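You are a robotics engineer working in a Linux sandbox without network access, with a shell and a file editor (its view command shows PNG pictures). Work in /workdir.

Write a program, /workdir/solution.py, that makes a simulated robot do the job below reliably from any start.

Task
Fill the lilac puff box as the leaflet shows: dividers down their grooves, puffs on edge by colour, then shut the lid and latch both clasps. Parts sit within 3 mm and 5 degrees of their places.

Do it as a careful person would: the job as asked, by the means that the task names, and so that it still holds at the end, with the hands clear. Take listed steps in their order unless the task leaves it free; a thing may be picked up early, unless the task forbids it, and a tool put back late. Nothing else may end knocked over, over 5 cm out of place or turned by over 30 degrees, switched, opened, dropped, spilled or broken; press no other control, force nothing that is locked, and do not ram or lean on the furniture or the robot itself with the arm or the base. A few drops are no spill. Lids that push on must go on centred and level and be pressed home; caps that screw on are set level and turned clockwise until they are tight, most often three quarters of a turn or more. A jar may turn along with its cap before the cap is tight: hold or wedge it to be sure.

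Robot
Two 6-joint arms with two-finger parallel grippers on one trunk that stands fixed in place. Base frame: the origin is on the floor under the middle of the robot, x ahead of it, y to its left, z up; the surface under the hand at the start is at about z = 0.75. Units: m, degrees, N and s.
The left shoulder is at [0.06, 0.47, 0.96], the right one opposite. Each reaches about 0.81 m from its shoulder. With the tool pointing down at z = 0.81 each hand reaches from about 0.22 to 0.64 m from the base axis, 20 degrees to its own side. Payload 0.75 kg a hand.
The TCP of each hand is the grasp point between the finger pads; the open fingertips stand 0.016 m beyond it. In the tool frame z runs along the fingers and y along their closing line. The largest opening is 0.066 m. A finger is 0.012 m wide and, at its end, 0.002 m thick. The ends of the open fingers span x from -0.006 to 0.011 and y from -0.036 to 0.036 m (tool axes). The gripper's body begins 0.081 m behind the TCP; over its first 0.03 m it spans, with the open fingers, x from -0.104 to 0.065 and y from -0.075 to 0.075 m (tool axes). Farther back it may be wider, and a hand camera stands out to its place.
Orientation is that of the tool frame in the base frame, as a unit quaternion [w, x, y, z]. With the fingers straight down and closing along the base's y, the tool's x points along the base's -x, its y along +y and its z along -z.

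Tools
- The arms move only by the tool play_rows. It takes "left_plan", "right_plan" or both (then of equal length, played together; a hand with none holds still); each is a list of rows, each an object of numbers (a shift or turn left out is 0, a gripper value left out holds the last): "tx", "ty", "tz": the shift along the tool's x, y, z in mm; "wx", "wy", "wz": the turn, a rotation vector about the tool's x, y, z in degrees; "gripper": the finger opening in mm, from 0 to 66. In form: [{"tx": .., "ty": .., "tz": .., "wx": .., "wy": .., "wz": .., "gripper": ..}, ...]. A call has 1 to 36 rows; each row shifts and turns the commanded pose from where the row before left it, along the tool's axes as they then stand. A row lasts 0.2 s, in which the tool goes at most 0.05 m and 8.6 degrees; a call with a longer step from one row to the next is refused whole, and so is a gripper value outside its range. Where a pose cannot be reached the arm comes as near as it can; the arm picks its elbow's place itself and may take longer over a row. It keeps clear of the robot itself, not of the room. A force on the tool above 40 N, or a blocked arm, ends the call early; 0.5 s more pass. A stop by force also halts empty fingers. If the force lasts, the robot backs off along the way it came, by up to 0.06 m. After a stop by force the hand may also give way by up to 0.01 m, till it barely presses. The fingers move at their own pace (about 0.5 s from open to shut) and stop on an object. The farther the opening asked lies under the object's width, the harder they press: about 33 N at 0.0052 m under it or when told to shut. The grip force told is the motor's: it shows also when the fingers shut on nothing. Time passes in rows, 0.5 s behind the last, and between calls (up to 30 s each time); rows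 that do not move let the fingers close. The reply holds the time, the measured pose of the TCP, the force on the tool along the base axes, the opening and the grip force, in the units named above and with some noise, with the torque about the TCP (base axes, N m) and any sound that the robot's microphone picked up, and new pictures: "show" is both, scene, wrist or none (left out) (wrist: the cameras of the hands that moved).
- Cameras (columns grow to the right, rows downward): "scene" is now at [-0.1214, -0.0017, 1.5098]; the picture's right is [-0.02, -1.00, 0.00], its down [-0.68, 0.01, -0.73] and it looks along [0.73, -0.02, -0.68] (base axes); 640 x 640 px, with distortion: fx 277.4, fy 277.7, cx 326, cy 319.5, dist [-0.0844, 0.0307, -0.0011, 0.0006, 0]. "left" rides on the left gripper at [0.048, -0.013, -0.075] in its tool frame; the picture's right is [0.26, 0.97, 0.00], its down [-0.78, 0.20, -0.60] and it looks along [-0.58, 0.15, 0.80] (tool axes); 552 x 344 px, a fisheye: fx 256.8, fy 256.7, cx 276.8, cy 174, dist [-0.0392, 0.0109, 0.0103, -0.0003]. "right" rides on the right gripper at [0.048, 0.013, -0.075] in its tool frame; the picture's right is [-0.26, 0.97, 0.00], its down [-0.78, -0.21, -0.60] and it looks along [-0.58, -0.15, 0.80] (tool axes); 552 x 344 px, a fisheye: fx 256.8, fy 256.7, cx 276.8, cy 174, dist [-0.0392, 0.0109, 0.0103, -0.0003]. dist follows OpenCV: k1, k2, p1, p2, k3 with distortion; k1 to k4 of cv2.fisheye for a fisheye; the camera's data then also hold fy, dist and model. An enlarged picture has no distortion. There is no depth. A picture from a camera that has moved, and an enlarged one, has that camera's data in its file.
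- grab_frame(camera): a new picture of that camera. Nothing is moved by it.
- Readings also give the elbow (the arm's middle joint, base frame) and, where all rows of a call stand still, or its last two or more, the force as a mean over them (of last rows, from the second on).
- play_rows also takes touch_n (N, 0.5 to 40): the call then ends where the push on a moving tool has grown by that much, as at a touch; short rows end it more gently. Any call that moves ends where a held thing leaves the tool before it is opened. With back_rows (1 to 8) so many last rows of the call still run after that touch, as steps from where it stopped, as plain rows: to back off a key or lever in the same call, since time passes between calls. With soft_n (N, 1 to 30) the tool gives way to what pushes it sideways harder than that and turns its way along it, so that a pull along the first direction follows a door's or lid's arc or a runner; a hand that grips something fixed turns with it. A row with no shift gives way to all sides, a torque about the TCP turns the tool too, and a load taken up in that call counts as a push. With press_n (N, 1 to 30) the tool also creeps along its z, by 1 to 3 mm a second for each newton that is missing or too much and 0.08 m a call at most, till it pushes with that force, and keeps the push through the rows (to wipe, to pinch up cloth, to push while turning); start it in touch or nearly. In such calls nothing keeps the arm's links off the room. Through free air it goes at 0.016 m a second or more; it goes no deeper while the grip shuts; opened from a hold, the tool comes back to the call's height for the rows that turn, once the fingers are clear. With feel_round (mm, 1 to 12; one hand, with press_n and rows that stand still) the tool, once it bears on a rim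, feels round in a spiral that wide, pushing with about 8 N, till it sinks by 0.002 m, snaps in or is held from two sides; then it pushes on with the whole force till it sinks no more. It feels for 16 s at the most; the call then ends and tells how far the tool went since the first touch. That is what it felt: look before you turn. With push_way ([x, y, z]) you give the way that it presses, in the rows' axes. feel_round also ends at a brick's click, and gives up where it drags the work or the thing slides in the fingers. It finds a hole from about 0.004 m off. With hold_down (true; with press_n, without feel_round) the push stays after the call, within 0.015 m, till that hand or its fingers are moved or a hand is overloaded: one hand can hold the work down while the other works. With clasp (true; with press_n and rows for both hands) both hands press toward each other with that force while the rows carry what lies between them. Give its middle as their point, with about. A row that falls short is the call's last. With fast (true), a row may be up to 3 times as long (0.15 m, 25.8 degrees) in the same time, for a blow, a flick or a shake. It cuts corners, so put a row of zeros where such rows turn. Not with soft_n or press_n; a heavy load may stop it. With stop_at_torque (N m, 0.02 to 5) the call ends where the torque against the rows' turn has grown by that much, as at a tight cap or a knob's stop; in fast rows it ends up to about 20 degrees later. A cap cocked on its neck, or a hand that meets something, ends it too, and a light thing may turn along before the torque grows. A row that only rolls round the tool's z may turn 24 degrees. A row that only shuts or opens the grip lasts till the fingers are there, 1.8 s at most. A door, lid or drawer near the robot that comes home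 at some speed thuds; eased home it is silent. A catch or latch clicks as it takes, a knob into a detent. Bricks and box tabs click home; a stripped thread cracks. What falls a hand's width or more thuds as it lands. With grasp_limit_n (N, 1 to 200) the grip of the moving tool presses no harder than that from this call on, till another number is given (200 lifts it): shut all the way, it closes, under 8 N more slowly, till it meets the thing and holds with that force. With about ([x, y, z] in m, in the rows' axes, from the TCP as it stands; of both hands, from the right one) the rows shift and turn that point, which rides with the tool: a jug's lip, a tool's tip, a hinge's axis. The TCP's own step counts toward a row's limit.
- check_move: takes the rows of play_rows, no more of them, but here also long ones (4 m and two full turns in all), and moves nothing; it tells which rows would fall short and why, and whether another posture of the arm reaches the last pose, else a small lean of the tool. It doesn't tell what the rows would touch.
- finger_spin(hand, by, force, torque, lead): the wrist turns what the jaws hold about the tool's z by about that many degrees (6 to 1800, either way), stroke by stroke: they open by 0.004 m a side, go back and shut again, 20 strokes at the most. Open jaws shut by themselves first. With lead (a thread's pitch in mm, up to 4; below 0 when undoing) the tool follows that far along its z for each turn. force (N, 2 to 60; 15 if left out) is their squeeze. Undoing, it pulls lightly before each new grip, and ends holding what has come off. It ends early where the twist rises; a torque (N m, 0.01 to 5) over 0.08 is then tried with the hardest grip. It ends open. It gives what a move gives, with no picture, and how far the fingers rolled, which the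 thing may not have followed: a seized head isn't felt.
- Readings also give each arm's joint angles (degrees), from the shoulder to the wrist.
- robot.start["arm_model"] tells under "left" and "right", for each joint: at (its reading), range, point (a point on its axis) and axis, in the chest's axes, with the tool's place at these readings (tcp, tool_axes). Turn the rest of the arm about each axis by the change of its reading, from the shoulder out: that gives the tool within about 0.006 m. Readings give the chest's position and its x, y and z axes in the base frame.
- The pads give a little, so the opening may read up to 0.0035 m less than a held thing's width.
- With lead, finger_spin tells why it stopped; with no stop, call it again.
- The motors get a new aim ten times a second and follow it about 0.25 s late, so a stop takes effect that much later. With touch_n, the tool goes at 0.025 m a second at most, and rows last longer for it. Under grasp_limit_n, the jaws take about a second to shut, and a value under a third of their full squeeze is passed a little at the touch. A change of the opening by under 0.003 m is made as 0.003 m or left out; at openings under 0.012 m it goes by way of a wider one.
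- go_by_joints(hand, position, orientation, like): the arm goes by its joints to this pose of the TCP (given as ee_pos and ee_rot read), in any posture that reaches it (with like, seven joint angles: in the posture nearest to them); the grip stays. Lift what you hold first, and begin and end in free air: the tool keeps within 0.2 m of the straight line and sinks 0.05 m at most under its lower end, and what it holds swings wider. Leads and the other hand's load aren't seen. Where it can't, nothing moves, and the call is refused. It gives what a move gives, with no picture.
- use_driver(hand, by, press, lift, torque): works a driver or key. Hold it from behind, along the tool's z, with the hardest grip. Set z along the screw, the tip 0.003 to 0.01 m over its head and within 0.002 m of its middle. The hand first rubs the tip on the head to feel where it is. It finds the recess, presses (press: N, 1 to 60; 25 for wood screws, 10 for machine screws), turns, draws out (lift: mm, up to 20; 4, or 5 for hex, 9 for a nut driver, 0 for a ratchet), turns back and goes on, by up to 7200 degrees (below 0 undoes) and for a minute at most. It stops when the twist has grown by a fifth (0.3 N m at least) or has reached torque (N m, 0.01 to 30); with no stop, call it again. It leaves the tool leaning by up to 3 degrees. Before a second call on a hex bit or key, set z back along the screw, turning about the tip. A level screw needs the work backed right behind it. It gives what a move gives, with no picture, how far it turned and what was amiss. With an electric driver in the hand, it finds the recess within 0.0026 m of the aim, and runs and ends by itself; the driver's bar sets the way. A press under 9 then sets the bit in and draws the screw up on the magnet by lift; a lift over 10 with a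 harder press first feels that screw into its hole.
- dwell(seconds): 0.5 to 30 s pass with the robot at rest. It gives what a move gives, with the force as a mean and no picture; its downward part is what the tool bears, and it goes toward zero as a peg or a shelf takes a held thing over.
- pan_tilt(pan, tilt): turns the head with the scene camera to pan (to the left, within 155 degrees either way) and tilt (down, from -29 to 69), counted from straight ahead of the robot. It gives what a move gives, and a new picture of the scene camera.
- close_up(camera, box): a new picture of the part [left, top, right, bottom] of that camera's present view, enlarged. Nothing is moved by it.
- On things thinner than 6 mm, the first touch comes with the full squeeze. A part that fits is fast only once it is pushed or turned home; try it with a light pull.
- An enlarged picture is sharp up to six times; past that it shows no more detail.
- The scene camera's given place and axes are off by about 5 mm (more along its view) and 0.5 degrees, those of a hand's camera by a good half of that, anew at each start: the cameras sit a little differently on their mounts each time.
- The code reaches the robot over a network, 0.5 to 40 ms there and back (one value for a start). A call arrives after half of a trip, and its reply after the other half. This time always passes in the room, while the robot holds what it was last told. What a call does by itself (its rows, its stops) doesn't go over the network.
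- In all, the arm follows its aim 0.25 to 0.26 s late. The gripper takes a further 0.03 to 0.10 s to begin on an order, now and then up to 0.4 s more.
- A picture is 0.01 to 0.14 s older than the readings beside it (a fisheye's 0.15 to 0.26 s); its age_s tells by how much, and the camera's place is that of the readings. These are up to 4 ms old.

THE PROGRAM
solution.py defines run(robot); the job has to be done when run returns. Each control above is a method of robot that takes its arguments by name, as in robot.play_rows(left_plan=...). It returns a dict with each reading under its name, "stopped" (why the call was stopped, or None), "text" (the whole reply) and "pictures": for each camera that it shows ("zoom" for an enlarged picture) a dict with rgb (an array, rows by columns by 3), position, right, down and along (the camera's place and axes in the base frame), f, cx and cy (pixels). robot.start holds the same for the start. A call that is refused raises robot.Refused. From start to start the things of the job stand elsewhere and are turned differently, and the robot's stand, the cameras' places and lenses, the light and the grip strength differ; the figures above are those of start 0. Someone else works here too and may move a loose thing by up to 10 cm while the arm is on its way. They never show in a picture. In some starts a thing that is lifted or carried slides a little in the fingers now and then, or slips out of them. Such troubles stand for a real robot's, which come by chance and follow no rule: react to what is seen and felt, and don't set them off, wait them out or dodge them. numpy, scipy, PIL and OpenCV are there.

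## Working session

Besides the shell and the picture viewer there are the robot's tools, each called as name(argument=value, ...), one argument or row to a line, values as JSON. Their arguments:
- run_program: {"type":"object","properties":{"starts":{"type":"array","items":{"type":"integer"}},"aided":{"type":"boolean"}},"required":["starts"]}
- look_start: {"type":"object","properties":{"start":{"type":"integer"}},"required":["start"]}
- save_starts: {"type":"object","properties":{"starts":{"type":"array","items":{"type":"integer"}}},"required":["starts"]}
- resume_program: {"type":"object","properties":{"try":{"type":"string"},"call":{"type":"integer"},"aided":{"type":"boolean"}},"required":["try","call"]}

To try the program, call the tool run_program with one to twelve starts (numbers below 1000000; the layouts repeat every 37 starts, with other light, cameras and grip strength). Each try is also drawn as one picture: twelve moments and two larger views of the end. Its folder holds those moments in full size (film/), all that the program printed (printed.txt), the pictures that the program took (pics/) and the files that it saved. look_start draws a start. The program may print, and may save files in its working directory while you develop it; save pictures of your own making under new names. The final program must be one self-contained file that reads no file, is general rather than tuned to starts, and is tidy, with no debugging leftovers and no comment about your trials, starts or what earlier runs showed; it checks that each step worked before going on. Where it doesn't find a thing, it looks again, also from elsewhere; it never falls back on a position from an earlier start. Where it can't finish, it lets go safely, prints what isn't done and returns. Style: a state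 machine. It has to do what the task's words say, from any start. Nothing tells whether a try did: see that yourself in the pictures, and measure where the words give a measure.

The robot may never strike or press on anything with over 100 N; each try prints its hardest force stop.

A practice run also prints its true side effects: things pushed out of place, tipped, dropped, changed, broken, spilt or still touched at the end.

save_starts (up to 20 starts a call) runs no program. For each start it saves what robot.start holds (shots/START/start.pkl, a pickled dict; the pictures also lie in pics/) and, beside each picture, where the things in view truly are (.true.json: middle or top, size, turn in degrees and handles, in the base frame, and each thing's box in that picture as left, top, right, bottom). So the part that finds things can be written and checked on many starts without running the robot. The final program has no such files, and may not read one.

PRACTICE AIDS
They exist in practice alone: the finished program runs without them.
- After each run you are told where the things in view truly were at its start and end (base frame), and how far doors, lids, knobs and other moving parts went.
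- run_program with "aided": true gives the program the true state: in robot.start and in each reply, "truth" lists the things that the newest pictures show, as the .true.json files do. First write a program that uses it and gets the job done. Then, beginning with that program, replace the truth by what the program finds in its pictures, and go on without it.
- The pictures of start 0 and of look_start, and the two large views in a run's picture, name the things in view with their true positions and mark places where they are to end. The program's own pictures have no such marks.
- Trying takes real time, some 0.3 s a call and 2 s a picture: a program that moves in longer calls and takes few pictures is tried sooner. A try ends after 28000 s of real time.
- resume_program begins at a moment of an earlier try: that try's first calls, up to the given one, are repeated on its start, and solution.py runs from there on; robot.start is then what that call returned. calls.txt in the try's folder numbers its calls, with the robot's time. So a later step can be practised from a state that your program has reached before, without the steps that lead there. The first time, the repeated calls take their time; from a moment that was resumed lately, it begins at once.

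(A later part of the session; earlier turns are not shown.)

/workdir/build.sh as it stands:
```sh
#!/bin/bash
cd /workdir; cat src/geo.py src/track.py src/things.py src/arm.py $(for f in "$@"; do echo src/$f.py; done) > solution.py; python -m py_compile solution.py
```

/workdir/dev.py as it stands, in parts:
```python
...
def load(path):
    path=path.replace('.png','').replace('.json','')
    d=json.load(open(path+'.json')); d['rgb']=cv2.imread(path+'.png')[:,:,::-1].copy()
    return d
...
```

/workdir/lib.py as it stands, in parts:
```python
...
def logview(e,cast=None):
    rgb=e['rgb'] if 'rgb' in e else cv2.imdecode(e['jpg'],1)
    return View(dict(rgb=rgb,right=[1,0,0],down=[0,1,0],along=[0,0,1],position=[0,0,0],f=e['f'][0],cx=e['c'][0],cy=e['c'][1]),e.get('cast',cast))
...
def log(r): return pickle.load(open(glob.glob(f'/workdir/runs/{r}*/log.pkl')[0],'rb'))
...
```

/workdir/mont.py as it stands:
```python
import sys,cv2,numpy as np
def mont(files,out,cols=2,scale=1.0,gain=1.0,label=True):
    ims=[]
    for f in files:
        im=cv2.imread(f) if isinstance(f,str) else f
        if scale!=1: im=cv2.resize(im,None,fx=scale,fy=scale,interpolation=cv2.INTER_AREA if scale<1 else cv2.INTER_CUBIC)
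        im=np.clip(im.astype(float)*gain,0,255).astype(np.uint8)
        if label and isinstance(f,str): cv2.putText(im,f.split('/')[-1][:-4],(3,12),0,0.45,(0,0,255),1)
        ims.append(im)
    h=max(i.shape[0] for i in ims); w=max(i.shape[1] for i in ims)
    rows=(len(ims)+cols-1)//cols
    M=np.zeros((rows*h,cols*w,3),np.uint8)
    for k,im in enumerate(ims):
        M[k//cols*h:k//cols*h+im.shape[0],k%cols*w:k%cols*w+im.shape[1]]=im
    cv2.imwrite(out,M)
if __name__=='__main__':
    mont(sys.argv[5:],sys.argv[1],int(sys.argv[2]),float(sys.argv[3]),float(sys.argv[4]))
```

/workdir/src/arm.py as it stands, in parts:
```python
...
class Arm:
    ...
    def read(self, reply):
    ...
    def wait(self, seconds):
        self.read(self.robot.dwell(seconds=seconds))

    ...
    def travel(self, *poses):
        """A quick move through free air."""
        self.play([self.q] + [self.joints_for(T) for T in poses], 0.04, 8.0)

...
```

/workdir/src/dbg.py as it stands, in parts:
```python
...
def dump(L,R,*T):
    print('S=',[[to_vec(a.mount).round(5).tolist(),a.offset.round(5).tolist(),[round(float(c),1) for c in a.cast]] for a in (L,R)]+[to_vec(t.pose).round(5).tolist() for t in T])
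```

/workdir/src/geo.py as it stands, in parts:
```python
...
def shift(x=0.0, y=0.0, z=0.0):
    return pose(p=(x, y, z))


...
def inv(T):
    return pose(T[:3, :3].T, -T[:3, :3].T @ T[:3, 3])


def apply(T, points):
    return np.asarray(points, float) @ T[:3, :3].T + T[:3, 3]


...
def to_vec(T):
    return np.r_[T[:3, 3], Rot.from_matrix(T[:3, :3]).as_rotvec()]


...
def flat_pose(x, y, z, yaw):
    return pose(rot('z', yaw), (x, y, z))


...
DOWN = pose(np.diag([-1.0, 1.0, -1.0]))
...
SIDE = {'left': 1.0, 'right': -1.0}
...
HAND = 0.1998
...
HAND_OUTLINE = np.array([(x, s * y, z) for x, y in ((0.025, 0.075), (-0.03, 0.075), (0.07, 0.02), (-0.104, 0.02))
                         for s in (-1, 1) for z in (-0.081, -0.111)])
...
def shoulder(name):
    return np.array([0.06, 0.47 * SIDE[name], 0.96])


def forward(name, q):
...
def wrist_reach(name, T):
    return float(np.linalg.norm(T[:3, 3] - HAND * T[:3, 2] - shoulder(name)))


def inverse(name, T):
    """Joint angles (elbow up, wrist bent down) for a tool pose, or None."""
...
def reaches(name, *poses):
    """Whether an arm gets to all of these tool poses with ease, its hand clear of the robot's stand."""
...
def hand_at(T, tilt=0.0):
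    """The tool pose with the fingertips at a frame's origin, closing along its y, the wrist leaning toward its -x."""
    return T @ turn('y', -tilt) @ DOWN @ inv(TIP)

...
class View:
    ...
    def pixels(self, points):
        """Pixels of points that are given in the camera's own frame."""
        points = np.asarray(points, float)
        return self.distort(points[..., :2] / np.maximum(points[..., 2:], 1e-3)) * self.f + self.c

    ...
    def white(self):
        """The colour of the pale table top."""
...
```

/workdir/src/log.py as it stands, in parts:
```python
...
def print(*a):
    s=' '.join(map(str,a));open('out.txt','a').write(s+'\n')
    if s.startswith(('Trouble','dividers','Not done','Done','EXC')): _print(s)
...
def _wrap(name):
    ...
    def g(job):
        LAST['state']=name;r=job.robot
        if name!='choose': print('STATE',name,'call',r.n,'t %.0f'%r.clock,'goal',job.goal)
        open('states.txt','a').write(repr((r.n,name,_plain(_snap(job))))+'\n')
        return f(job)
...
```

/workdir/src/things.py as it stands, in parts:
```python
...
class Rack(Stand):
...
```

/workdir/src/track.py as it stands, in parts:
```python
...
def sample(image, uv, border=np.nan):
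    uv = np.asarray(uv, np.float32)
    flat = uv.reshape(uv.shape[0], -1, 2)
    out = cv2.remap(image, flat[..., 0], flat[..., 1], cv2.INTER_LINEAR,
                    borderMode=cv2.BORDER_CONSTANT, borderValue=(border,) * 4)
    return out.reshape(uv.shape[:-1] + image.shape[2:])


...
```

```bash
cd /workdir && cat > stats2.py <<'E'
import re,sys,glob,numpy as np
np.set_printoptions(precision=2,suppress=True,linewidth=200)
num=lambda s:np.array([float(x) for x in re.findall(r'-?\d+\.?\d*',s)])
A=[]
for f in sorted(sum([glob.glob(f'runs/{a}*/out.txt') for a in sys.argv[1:]],[])):
    M={};T={};D=[]
    for l in open(f):
        if l.startswith('RESULT'):
            for r in l.split('(')[1:]:
                if 'False' not in r: v=num(r);M[int(v[0])]=(l.split()[1],v[1:3])
        if l.startswith('TRUE P'): v=num(l);T[int(v[0])]=v[1:3]
        if l.startswith('TRUE D'): D.append(num(l)[1:3])
    ks=[k for k in M if k in T and np.hypot(*T[k])<8]
    if ks: print(f[5:-8],'D',np.array(D).T.ravel(),'\n   ',' '.join('%d%s %s|%s'%(k,M[k][0][0],M[k][1],T[k]) for k in sorted(ks)))
    A+=[(M[k][0]=='left',k%2,*(T[k]-M[k][1]),*T[k]) for k in ks]
A=np.array(A)
for s in(1,0):
  for p in(0,1):
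    a=A[(A[:,0]==s)&(A[:,1]==p)];print('left' if s else 'right',p,len(a),'true-meas',a[:,2:4].mean(0),a[:,2:4].std(0),'true',a[:,4:].mean(0),a[:,4:].std(0))
E
python stats2.py 026 027 | sed 's/  */ /g'; grep -l "left the" runs/027*/out.txt;  grep -B5 -A9 "left the tool" runs/027_start10/out.txt | cut -c1-170
```

```text
026_start2 D [-0.2 0.1 0.2 0.4 -0.4 0.2 -0.9 0. -0.1 0.7] 
 0l [0.2 0.4]|[1.5 0.6] 1l [-1.5 1.1]|[-0.3 1.1] 4l [-0.4 1.6]|[-0.1 0.3] 5l [ 0.6 -0.3]|[ 1.2 -0.1] 6l [-0.8 1.6]|[-0.8 0.1] 7l [-0.4 0.6]|[0.4 0.7] 8r [-0.2 1.2]|[0.4 0.1] 9r [-0.2 0.3]|[ 0.7 -0.4]
026_start6 D [-0. 0. 0. -0. 0. -0.8 -0.9 0. 0.9 0.8] 
 0l [-0.1 0.6]|[-0.2 0.5] 1l [-0.8 -0.2]|[0. 0.] 2r [-0.5 0.9]|[-0.3 1.4] 3r [-0.1 -0.2]|[ 0.1 -0.1] 4r [0.6 0.4]|[0.9 0.3] 5r [-0.9 1.4]|[-0. 1.8] 6r [-0.5 0.9]|[0.8 1.2] 7r [0.5 1. ]|[2.1 0.9] 8r [0.4 2. ]|[0.9 1.1] 9r [-0.1 0.5]|[ 1.2 -0.3]
027_start0 D [-0.4 0.9 -0.8 0.5 -0.2 -0.4 -0.5 0.1 0. 0.8] 
 0l [ 0.8 -1.3]|[ 1.6 -0.9] 1l [0.2 1.3]|[1.2 0.6] 2l [ 1.1 -1.5]|[ 2. -1.1] 3l [ 1.8 -0.4]|[ 3.6 -0.4] 4l [ 0.8 -1.5]|[ 2.3 -1.2] 5l [-0.1 0.3]|[0.9 0.2] 6r [-1. 0.6]|[0.5 0.4] 7r [-0.4 1.5]|[1. 2.] 8r [ 0.3 -0.8]|[ 0.9 -0.8] 9r [-0.9 -0.7]|[-0.4 -0.4]
027_start1 D [-0.2 0.3 -0.2 0.3 -0.2 -0.6 0.4 -0.6 0.4 0.3] 
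 0l [ 0.2 -0.8]|[ 1.8 -1.3] 1l [0.9 0.1]|[2.3 0.3] 2l [ 2. -0.3]|[ 3.2 -0.2] 3l [ 0.5 -1.2]|[ 1.9 -0.7] 4l [-0.2 0.4]|[0.7 0.6] 5l [ 0.4 -1.4]|[ 1.4 -1.7] 6l [ 0.5 -0.3]|[ 1.3 -0.4] 7l [ 0.3 -0.2]|[ 0.9 -0.8] 8r [ 1.1 -0.7]|[ 1.8 -0.4] 9r [1. 0.3]|[1.4 0.2]
027_start13 D [-0.3 -0. 1. -0.7 0.1 -1.1 -0.1 -0.2 1.3 0.1] 
 0l [ 0.2 -0.2]|[ 1.2 -0.5] 1l [-0.6 1.5]|[-0.1 1. ] 2r [-0.4 -1.1]|[ 1.2 -0.5] 3r [-0.5 -0.8]|[ 1.6 -0.3] 4r [ 0. -0.5]|[ 1.2 -0.4] 5r [ 0.4 -0.1]|[1.9 0.7] 6r [-0.1 1.3]|[0.5 0.8] 7r [ 0.7 -1. ]|[ 1.5 -1.2] 8r [ 1.9 -0.6]|[ 2.3 -0.5] 9r [1.9 1.2]|[2.9 0.6]
027_start26 D [ 0.1 0.3 -0.5 -0.1 0.3 -0.4 -0.6 -0.5 0.3 1.2] 
 0r [-0.4 -0.5]|[ 0.9 -0.6] 1r [-0.6 0.7]|[1.3 0.5]
027_start3 D [-0.2 0.1 0.4 -0.3 0. -0.5 -0.2 0.1 0.2 0.5] 
 0l [ 0.6 -0.2]|[ 0. -0.] 1l [0.7 0. ]|[-0.3 0.8] 2l [ 1.1 -1.4]|[ 0.6 -0.6] 3l [ 1.9 -0.2]|[2.2 0.8] 4l [ 1.8 -0.8]|[ 2.1 -1. ] 5l [ 1.2 -0. ]|[ 1.8 -0.2] 6r [-0.4 0.2]|[ 0.2 -0.3] 7r [-0.7 -0.6]|[ 0.2 -0.4] 8r [-0.3 -0.1]|[0.5 0. ] 9r [0.8 0.6]|[1.4 0.2]
027_start5 D [ 0.5 -0.6 -0.2 0.1 0.2 -0.1 -1. -0.2 0.7 0.5] 
 0l [0.4 0.5]|[1.6 0.7] 1l [-0.4 -1.1]|[ 0.3 -0.9] 2l [ 0.5 -1. ]|[ 1.5 -0.4] 3l [-0.3 0.8]|[0.8 0.9] 4l [0.2 1.3]|[1.1 1.6]
left 0 18 true-meas [ 0.69 -0.02] [0.63 0.58] true [ 1.19 -0.18] [0.98 0.77]
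left 1 17 true-meas [0.81 0.05] [0.58 0.44] true [1.07 0.09] [1.03 0.77]
right 0 15 true-meas [ 0.81 -0.09] [0.43 0.47] true [0.85 0.12] [0.61 0.69]
right 1 15 true-meas [ 1.07 -0.02] [0.53 0.46] true [1.13 0.25] [0.85 0.83]
runs/027_start10/out.txt
STATE hand_over call 492 t 741 goal 5
  130    held ok s 0.80 n 61 by [0.1 1.7 1. ] [-0.4 -0.   0. ] at [   2.7 -443.6  108. ] [ 1.2 -7.2 22.5]
  131    spot pink puff s 0.75 n 58 [12.3  6.  12.4] [-0.6 -0.   1.7]
  132    spot pink puff s 0.71 n 54 [0.3 0.2 0.3] [-0.1 -0.  -0.1]
STATE seat_puff call 505 t 767 goal 5
  stopped stopped in row 13 (left hand): the held thing left the tool; the commanded pose is now the measured one
Trouble: the pink puff has left the fingers
STATE survey call 507 t 772 goal 5
  survey box [477.2  -4.  750. ] [  0.    0.  -11.5]
  survey rack [418.1 281.8 750. ] [ 0.   0.  -6.4]
  survey tray [ 394.6 -349.7  750. ] [ 0.   0.  10.4]
Trouble: DROP [  8.5  29.8 104.2] [-0.1  0.4 -0.9] base [491.5  23.5 854.2] [ -0.    0.4 -12.5]
STATE fetch_puff call 511 t 781 goal 5
  133 r tray ok  s 0.86 n 100 moved [ 0. -0.  0.] [-0.  0. -0.] tip [ -1.2  30.6 121.1] [  0.6 -22.1   1.2]
  134 r tray ok  s 0.84 n 75 moved [-0.  0. -0.] [0. 0. 0.] tip [ 2.5 26.5 81.1] [ -0.  -23.    0.3]
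```

```bash
cd /workdir && ls runs/027_start10/s1*.jpg | head -3; python - <<'E'
import cv2
from mont import mont
a=cv2.imread('runs/027_start10/s133.jpg')[180:380,200:400];a=cv2.resize(a,(552,552),interpolation=cv2.INTER_CUBIC)
mont([a,'runs/027_start10/d092.jpg','runs/027_start10/d142.jpg'],'v/a.jpg',3,0.7)
E
```

```text
runs/027_start10/s133.jpg
runs/027_start10/s162.jpg
runs/027_start10/s164.jpg
```

View /workdir/v/a.jpg

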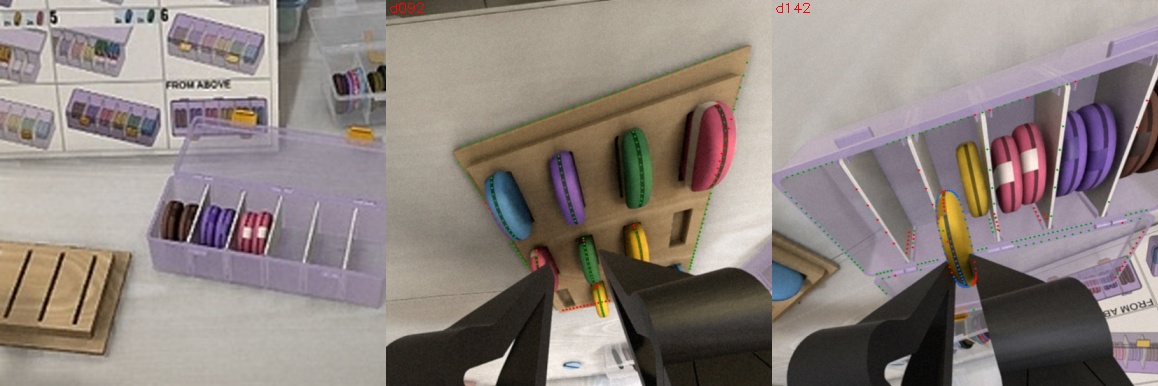

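```bash
cd /workdir; python - <<'E'
s=open('src/log.py').read()
s=s.replace("""        LAST['state']=name;r=job.robot
""","""        LAST['state']=name;r=job.robot;LAST['n']=LAST.get('n',0)+1
        if LAST['n']>700: raise SystemError('too many states')
""")
s=s.replace("""    s=' '.join(map(str,a));open""","""    LAST['lines']=LAST.get('lines',0)+1
    if LAST['lines']==20000: raise SystemError('too many lines')
    s=' '.join(map(str,a));open""")
open('src/log.py','w').write(s)
E
cat > src/p3.py <<'E'

def probe(job):
    rng=np.random.default_rng(0);out=[]
    for arm in job.arms:
        s=SIDE[arm.name];arm.travel(shift(0.42,0.4*s,0.95)@DOWN);arm.wait(0.5)
    for n in range(900):
        arm=job.arms[n%2];s=SIDE[arm.name]
        while True:
            T=hand_at(flat_pose(rng.uniform(0.17,0.45),s*rng.uniform(0.0,0.55),rng.uniform(0.78,0.9),rng.uniform(-30,30) if n%4<2 else -s*rng.uniform(30,120)),rng.uniform(-10,62))
            q=inverse(arm.name,T)
            if q is not None and (wrist_reach(arm.name,T)<0.3 or apply(T,HAND_OUTLINE)[:,0].min()<0.18): break
        v=to_vec(inv(forward(arm.name,arm.command))@T)
        row=dict(zip(('tx','ty','tz','wx','wy','wz'),map(float,np.r_[1000*v[:3],np.degrees(v[3:])])))
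        r=job.robot.check_move(**{arm.name+'_plan':[row]})
        out.append((arm.name,T,q,r['text']))
    pickle.dump(out,open('probe.pkl','wb'))
E
./build.sh job log p3
```

```text
(no output)
```

run_program(
  starts=[26],
  aided=true,
)

```text
start 26: the program ran to its end; ended at 33 s after 905 calls; force stops 0; side effects: none; picture: runs/028_start26/film.png
truly, at the start (base frame, m): lilac puff box middle [0.352, -0.03, 0.779], turned -76.0 degrees; divider middle [0.432, 0.37, 0.785], turned -88.0 degrees; divider middle [0.433, 0.332, 0.785], turned -88.0 degrees; divider middle [0.434, 0.294, 0.785], turned -88.0 degrees; divider middle [0.435, 0.256, 0.785], turned -88.0 degrees; divider middle [0.436, 0.218, 0.785], turned -88.0 degrees; brown cushion puff middle [0.353, -0.267, 0.785], turned 21.0 degrees; brown cushion puff middle [0.483, -0.385, 0.785], turned 21.0 degrees; purple cushion puff middle [0.315, -0.393, 0.785], turned 21.0 degrees; purple cushion puff middle [0.446, -0.287, 0.785], turned 21.0 degrees; pink cushion puff middle [0.408, -0.413, 0.785], turned 21.0 degrees; pink cushion puff middle [0.278, -0.295, 0.785], turned 21.0 degrees; yellow cushion puff middle [0.371, -0.316, 0.785], turned 21.0 degrees; yellow cushion puff middle [0.465, -0.336, 0.785], turned 21.0 degrees; green cushion puff middle [0.297, -0.344, 0.785], turned 21.0 degrees; green cushion puff middle [0.39, -0.364, 0.785], turned 21.0 degrees
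truly, at the end (base frame, m): lilac puff box middle [0.352, -0.03, 0.779], turned -76.0 degrees; divider middle [0.432, 0.37, 0.785], turned -88.0 degrees; divider middle [0.433, 0.332, 0.785], turned -88.0 degrees; divider middle [0.434, 0.294, 0.785], turned -88.0 degrees; divider middle [0.435, 0.256, 0.785], turned -88.0 degrees; divider middle [0.436, 0.218, 0.785], turned -88.0 degrees; brown cushion puff middle [0.353, -0.267, 0.785], turned 21.0 degrees; brown cushion puff middle [0.483, -0.385, 0.785], turned 21.0 degrees; purple cushion puff middle [0.315, -0.393, 0.785], turned 21.0 degrees; purple cushion puff middle [0.446, -0.287, 0.785], turned 21.0 degrees; pink cushion puff middle [0.408, -0.413, 0.785], turned 21.0 degrees; pink cushion puff middle [0.278, -0.295, 0.785], turned 21.0 degrees; yellow cushion puff middle [0.371, -0.316, 0.785], turned 21.0 degrees; yellow cushion puff middle [0.465, -0.336, 0.785], turned 21.0 degrees; green cushion puff middle [0.297, -0.344, 0.785], turned 21.0 degrees; green cushion puff middle [0.39, -0.364, 0.785], turned 21.0 degrees
Done score: n 15 worst P1 478.9 P3 419.9 P5 400.5 yaw 12
```

```bash
cd /workdir && cat > t24.py <<'E'
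from lib import *
import re
O=pickle.load(open('runs/028_start26/probe.pkl','rb'))
C=Counter(re.sub(r'-?\d+\.?\d*','#',o[3])[:260] for o in O)
for k,n in C.most_common(8): print(n,k)
E
python t24.py
```

```text
662 every row is in reach
65 left hand would fall short: row # (row #: the arm would meet the robot's body; short by # m and # degrees; no clear posture reaches the last pose from here)
46 right hand would fall short: row # (row #: the arm would meet the robot's body; short by # m and # degrees; no clear posture reaches the last pose from here; it does with the tool turned by [#, #, #] degrees about the base axes)
43 right hand would fall short: row # (row #: the arm would meet the robot's body; short by # m and # degrees; no clear posture reaches the last pose from here)
41 left hand would fall short: row # (row #: the arm would meet the robot's body; short by # m and # degrees; no clear posture reaches the last pose from here; it does with the tool turned by [#, #, #] degrees about the base axes)
25 left hand would fall short: row # (row #: the arm can't take that pose from this posture; short by # m and # degrees; another posture of the arm reaches the last pose)
11 right hand would fall short: row # (row #: the arm can't take that pose from this posture; short by # m and # degrees; another posture of the arm reaches the last pose)
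3 right hand would fall short: row # (row #: the arm can't take that pose from this posture; short by # m and # degrees; no clear posture reaches the last pose from here)
```

```bash
cd /workdir && cat > t24.py <<'E'
from lib import *
import matplotlib; matplotlib.use('Agg'); import matplotlib.pyplot as plt
O=pickle.load(open('runs/028_start26/probe.pkl','rb'))
rows=[]
for n,T,q,t in O:
    k=0 if 'every row' in t else 1 if 'body' in t else 2
    w=T[:3,3]-HAND*T[:3,2]-shoulder(n);h=apply(T,HAND_OUTLINE)
    rows.append((k,reaches(n,T),np.hypot(*w[:2]),w[2],w[0],w[1]*SIDE[n],h[:,0].min(),h[h[:,0].argmin(),2],*np.degrees(q)*[SIDE[n],1,1,SIDE[n],1,SIDE[n]]))
R=np.array(rows,float);np.save('v/probe.npy',R)
print('reaches but fails',((R[:,1]==1)&(R[:,0]==1)).sum(),((R[:,1]==1)&(R[:,0]==2)).sum(),'not reaches but ok',((R[:,1]==0)&(R[:,0]==0)).sum())
f,a=plt.subplots(2,2,figsize=(11,8));a=a.ravel()
for ax,(i,j,xl) in zip(a,((2,3,'r,z wrist'),(4,5,'wrist x,y'),(6,7,'hand minx,z'),(2,12,'r,q4'))):
    for k,c in enumerate('grb'):
        for ok,m in((1,'o'),(0,'x')):
            s=(R[:,0]==k)&(R[:,1]==ok);ax.scatter(R[s,i],R[s,j],c=c,marker=m,s=10)
    ax.set_title(xl);ax.grid()
plt.tight_layout();plt.savefig('v/a.png',dpi=90)
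E
python t24.py
```

```text
Traceback (most recent call last):
  File "/workdir/t24.py", line 2, in <module>
    import matplotlib; matplotlib.use('Agg'); import matplotlib.pyplot as plt
    ^^^^^^^^^^^^^^^^^
ModuleNotFoundError: No module named 'matplotlib'
```

```bash
cd /workdir && cat >> lib.py <<'E'
def scatter(x,y,cols,title='',size=(520,400)):
    im=np.full((size[1],size[0],3),255,np.uint8);x0,x1,y0,y1=x.min(),x.max(),y.min(),y.max()
    X=lambda v:int(40+(v-x0)/(x1-x0)*(size[0]-50));Y=lambda v:int(size[1]-20-(v-y0)/(y1-y0)*(size[1]-40))
    for lo,hi,ax in((x0,x1,0),(y0,y1,1)):
        st=min(s for s in(.001,.002,.005,.01,.02,.05,.1,.2,.5,1,2,5,10,20,50) if (hi-lo)/s<9)
        for v in np.arange(np.ceil(lo/st)*st,hi,st):
            cv2.line(im,*(((X(v),0),(X(v),size[1]-15)) if ax==0 else((35,Y(v)),(size[0],Y(v)))),(220,220,220));cv2.putText(im,'%g'%round(v,3),(X(v)-12,size[1]-3) if ax==0 else(0,Y(v)),0,0.38,(0,0,0))
    for a,b,c in zip(x,y,cols): cv2.circle(im,(X(a),Y(b)),2,c,-1)
    cv2.putText(im,title,(50,12),0,0.5,(0,0,0));return im
E
python - <<'E'
s=open('t24.py').read().replace("import matplotlib; matplotlib.use('Agg'); import matplotlib.pyplot as plt\n","")
s=s[:s.index("f,a=plt")]+'''cols=[[[(170,230,170),(170,170,255),(255,190,170)],[(0,140,0),(0,0,220),(220,0,0)]][int(r[1])][int(r[0])] for r in R]
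mont([scatter(R[:,i],R[:,j],cols,t) for i,j,t in((2,3,'r,z wrist'),(4,5,'wrist x,y'),(6,7,'hand minx,z'),(2,11,'r,q3'))],'v/a.png',2)
'''
open('t24.py','w').write(s)
E
python t24.py
```

```text
reaches but fails 49 25 not reaches but ok 74
```

View /workdir/v/a.png

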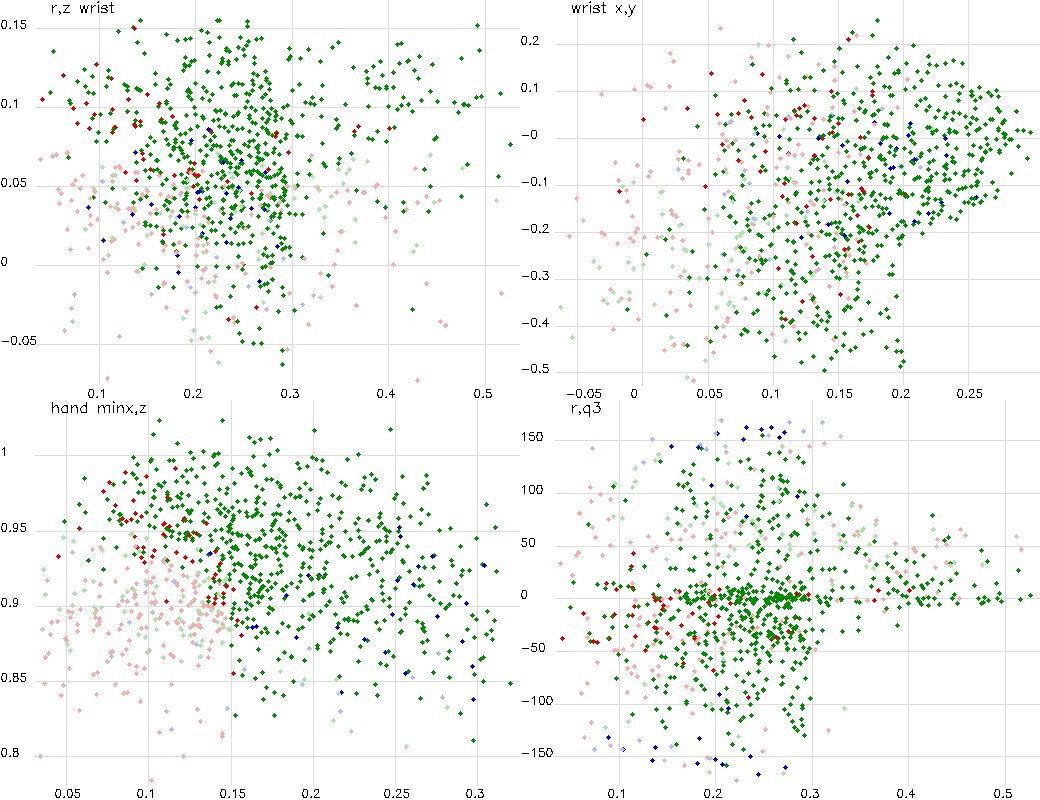

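```bash
cd /workdir && cat > t25.py <<'E'
from lib import *
O=pickle.load(open('runs/028_start26/probe.pkl','rb'))
K=np.array([0 if 'every row' in t else 1 if 'body' in t else 2 for n,T,q,t in O])
H=np.array([apply(T,HAND_OUTLINE)*[1,SIDE[n],1] for n,T,q,t in O]);Q=np.degrees([o[2] for o in O])
r=np.hypot(H[...,0]-0.06,H[...,1]-0.47)
for q3,q4 in((100,0),(100,15),(90,15),(120,20)):
    ok=(abs(Q[:,3])<q3)&(Q[:,4]>q4);print(q3,q4,'posture fails left',(ok&(K==2)).sum(),'good lost',(~ok&(K==0)).sum())
ok=(abs(Q[:,3])<100)&(Q[:,4]>15)
print(Q[ok&(K==2)].round(0))
res=[]
for x in(0.14,0.15,0.155,0.16,0.17):
 for z in(0.9,0.91,0.92,0.93,0.94):
  for R in(0.08,0.1,0.11,0.12,0.13,0.14):
   for Z in(0.97,1.0,1.03,1.1):
    bad=np.any(((H[...,0]<x)&(H[...,2]<z))|((r<R)&(H[...,2]<Z)),1)
    res.append(((ok&~bad&(K==1)).sum(),(ok&bad&(K==0)).sum(),x,z,R,Z))
for m in(0,1,2,4,6,9): print(min((x for x in res if x[0]<=m),key=lambda x:x[1],default=None))
E
python t25.py
```

```text
100 0 posture fails left 3 good lost 87
100 15 posture fails left 0 good lost 106
90 15 posture fails left 0 good lost 127
120 20 posture fails left 0 good lost 90
[]
(np.int64(0), np.int64(155), 0.16, 0.93, 0.1, 1.0)
(np.int64(1), np.int64(139), 0.155, 0.93, 0.1, 1.0)
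(np.int64(2), np.int64(127), 0.155, 0.93, 0.08, 1.0)
(np.int64(3), np.int64(121), 0.155, 0.93, 0.08, 0.97)
(np.int64(6), np.int64(105), 0.155, 0.92, 0.08, 0.97)
(np.int64(9), np.int64(94), 0.155, 0.91, 0.08, 1.0)
```

```bash
cd /workdir && cat > t26.py <<'E'
from lib import *
ims=[]
for r,i,k in(('027_start9',2,3),('027_start0',2,3),('027_start0',2,2),('027_start9',9,-1)):
    L=log(r);e=L[i];v=logview(e);T=e['T']
    if k>=0: c=Rack.slots[k]
    else: c=np.array([0,0.044,0.031])
    s=np.sign((inv(T)[:3,3]-c)[1])
    xs,zs=np.arange(-0.052,0.052,0.0002),np.arange(0.032,-0.032,-0.0002)
    G=np.dstack([xs[None]+0*zs[:,None],0*xs[None]+0*zs[:,None]+s*0.00115,zs[:,None]+0*xs[None]])+c
    im=np.clip(np.nan_to_num(sample(v.rgb.astype(np.float32),v.pixels(apply(T,G))))[:,:,::-1]*200/v.white.max(),0,255).astype(np.uint8).copy()
    for x in(-0.0465,-0.0425,0.0425,0.0465):
        for z in(-0.027,0.023,0.027): cv2.circle(im,(int((x+0.052)/0.0002),int((0.032-z)/0.0002)),2,(0,0,255),-1)
    ims.append(im)
mont(ims,'v/a.jpg',2)
E
python t26.py
```

```text
(no output)
```

View /workdir/v/a.jpg

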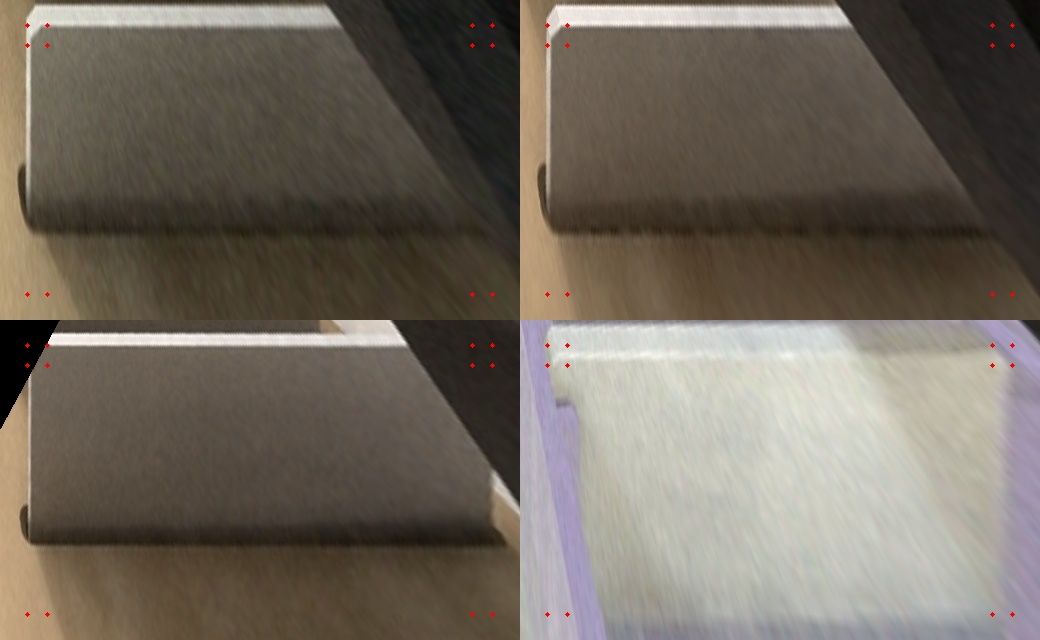

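```bash
cd /workdir && ls && wc -l src/*.py && cat build.sh && df -h /workdir
```

```text
__pycache__
build.sh
dev.py
fitbox.py
fitfinger.py
fitfinger2.py
fitfinger3.py
fitpuff.py
fitwood.py
lib.py
mont.py
old
pics
reach.py
runs
shots
solution.py
src
start0
stats.py
stats2.py
t1.py
t10.py
t11.py
t12.py
t13.py
t14.py
t15.py
t16.py
t17.py
t18.py
t19.py
t2.py
t20.py
t21.py
t22.py
t23.py
t24.py
t25.py
t26.py
t3.py
t4.py
t5.py
t6.py
t7.py
t8.py
t9.py
v
   256 src/arm.py
    63 src/dbg.py
    49 src/dev_arm.py
   245 src/geo.py
   535 src/job.py
    15 src/kin_test.py
   118 src/log.py
    15 src/p1.py
    13 src/p2.py
    16 src/p3.py
     2 src/s15.py
     2 src/s18.py
   339 src/things.py
   176 src/track.py
    42 src/x1.py
    26 src/x2.py
    58 src/x3.py
    66 src/x4.py
    77 src/x5.py
    22 src/x6.py
    41 src/x7.py
    52 src/x8.py
    15 src/y0.py
  2243 total
#!/bin/bash
cd /workdir; cat src/geo.py src/track.py src/things.py src/arm.py $(for f in "$@"; do echo src/$f.py; done) > solution.py; python -m py_compile solution.py
Filesystem      Size  Used Avail Use% Mounted on
/dev/vda        252G  3.7G   78G   5% /
```

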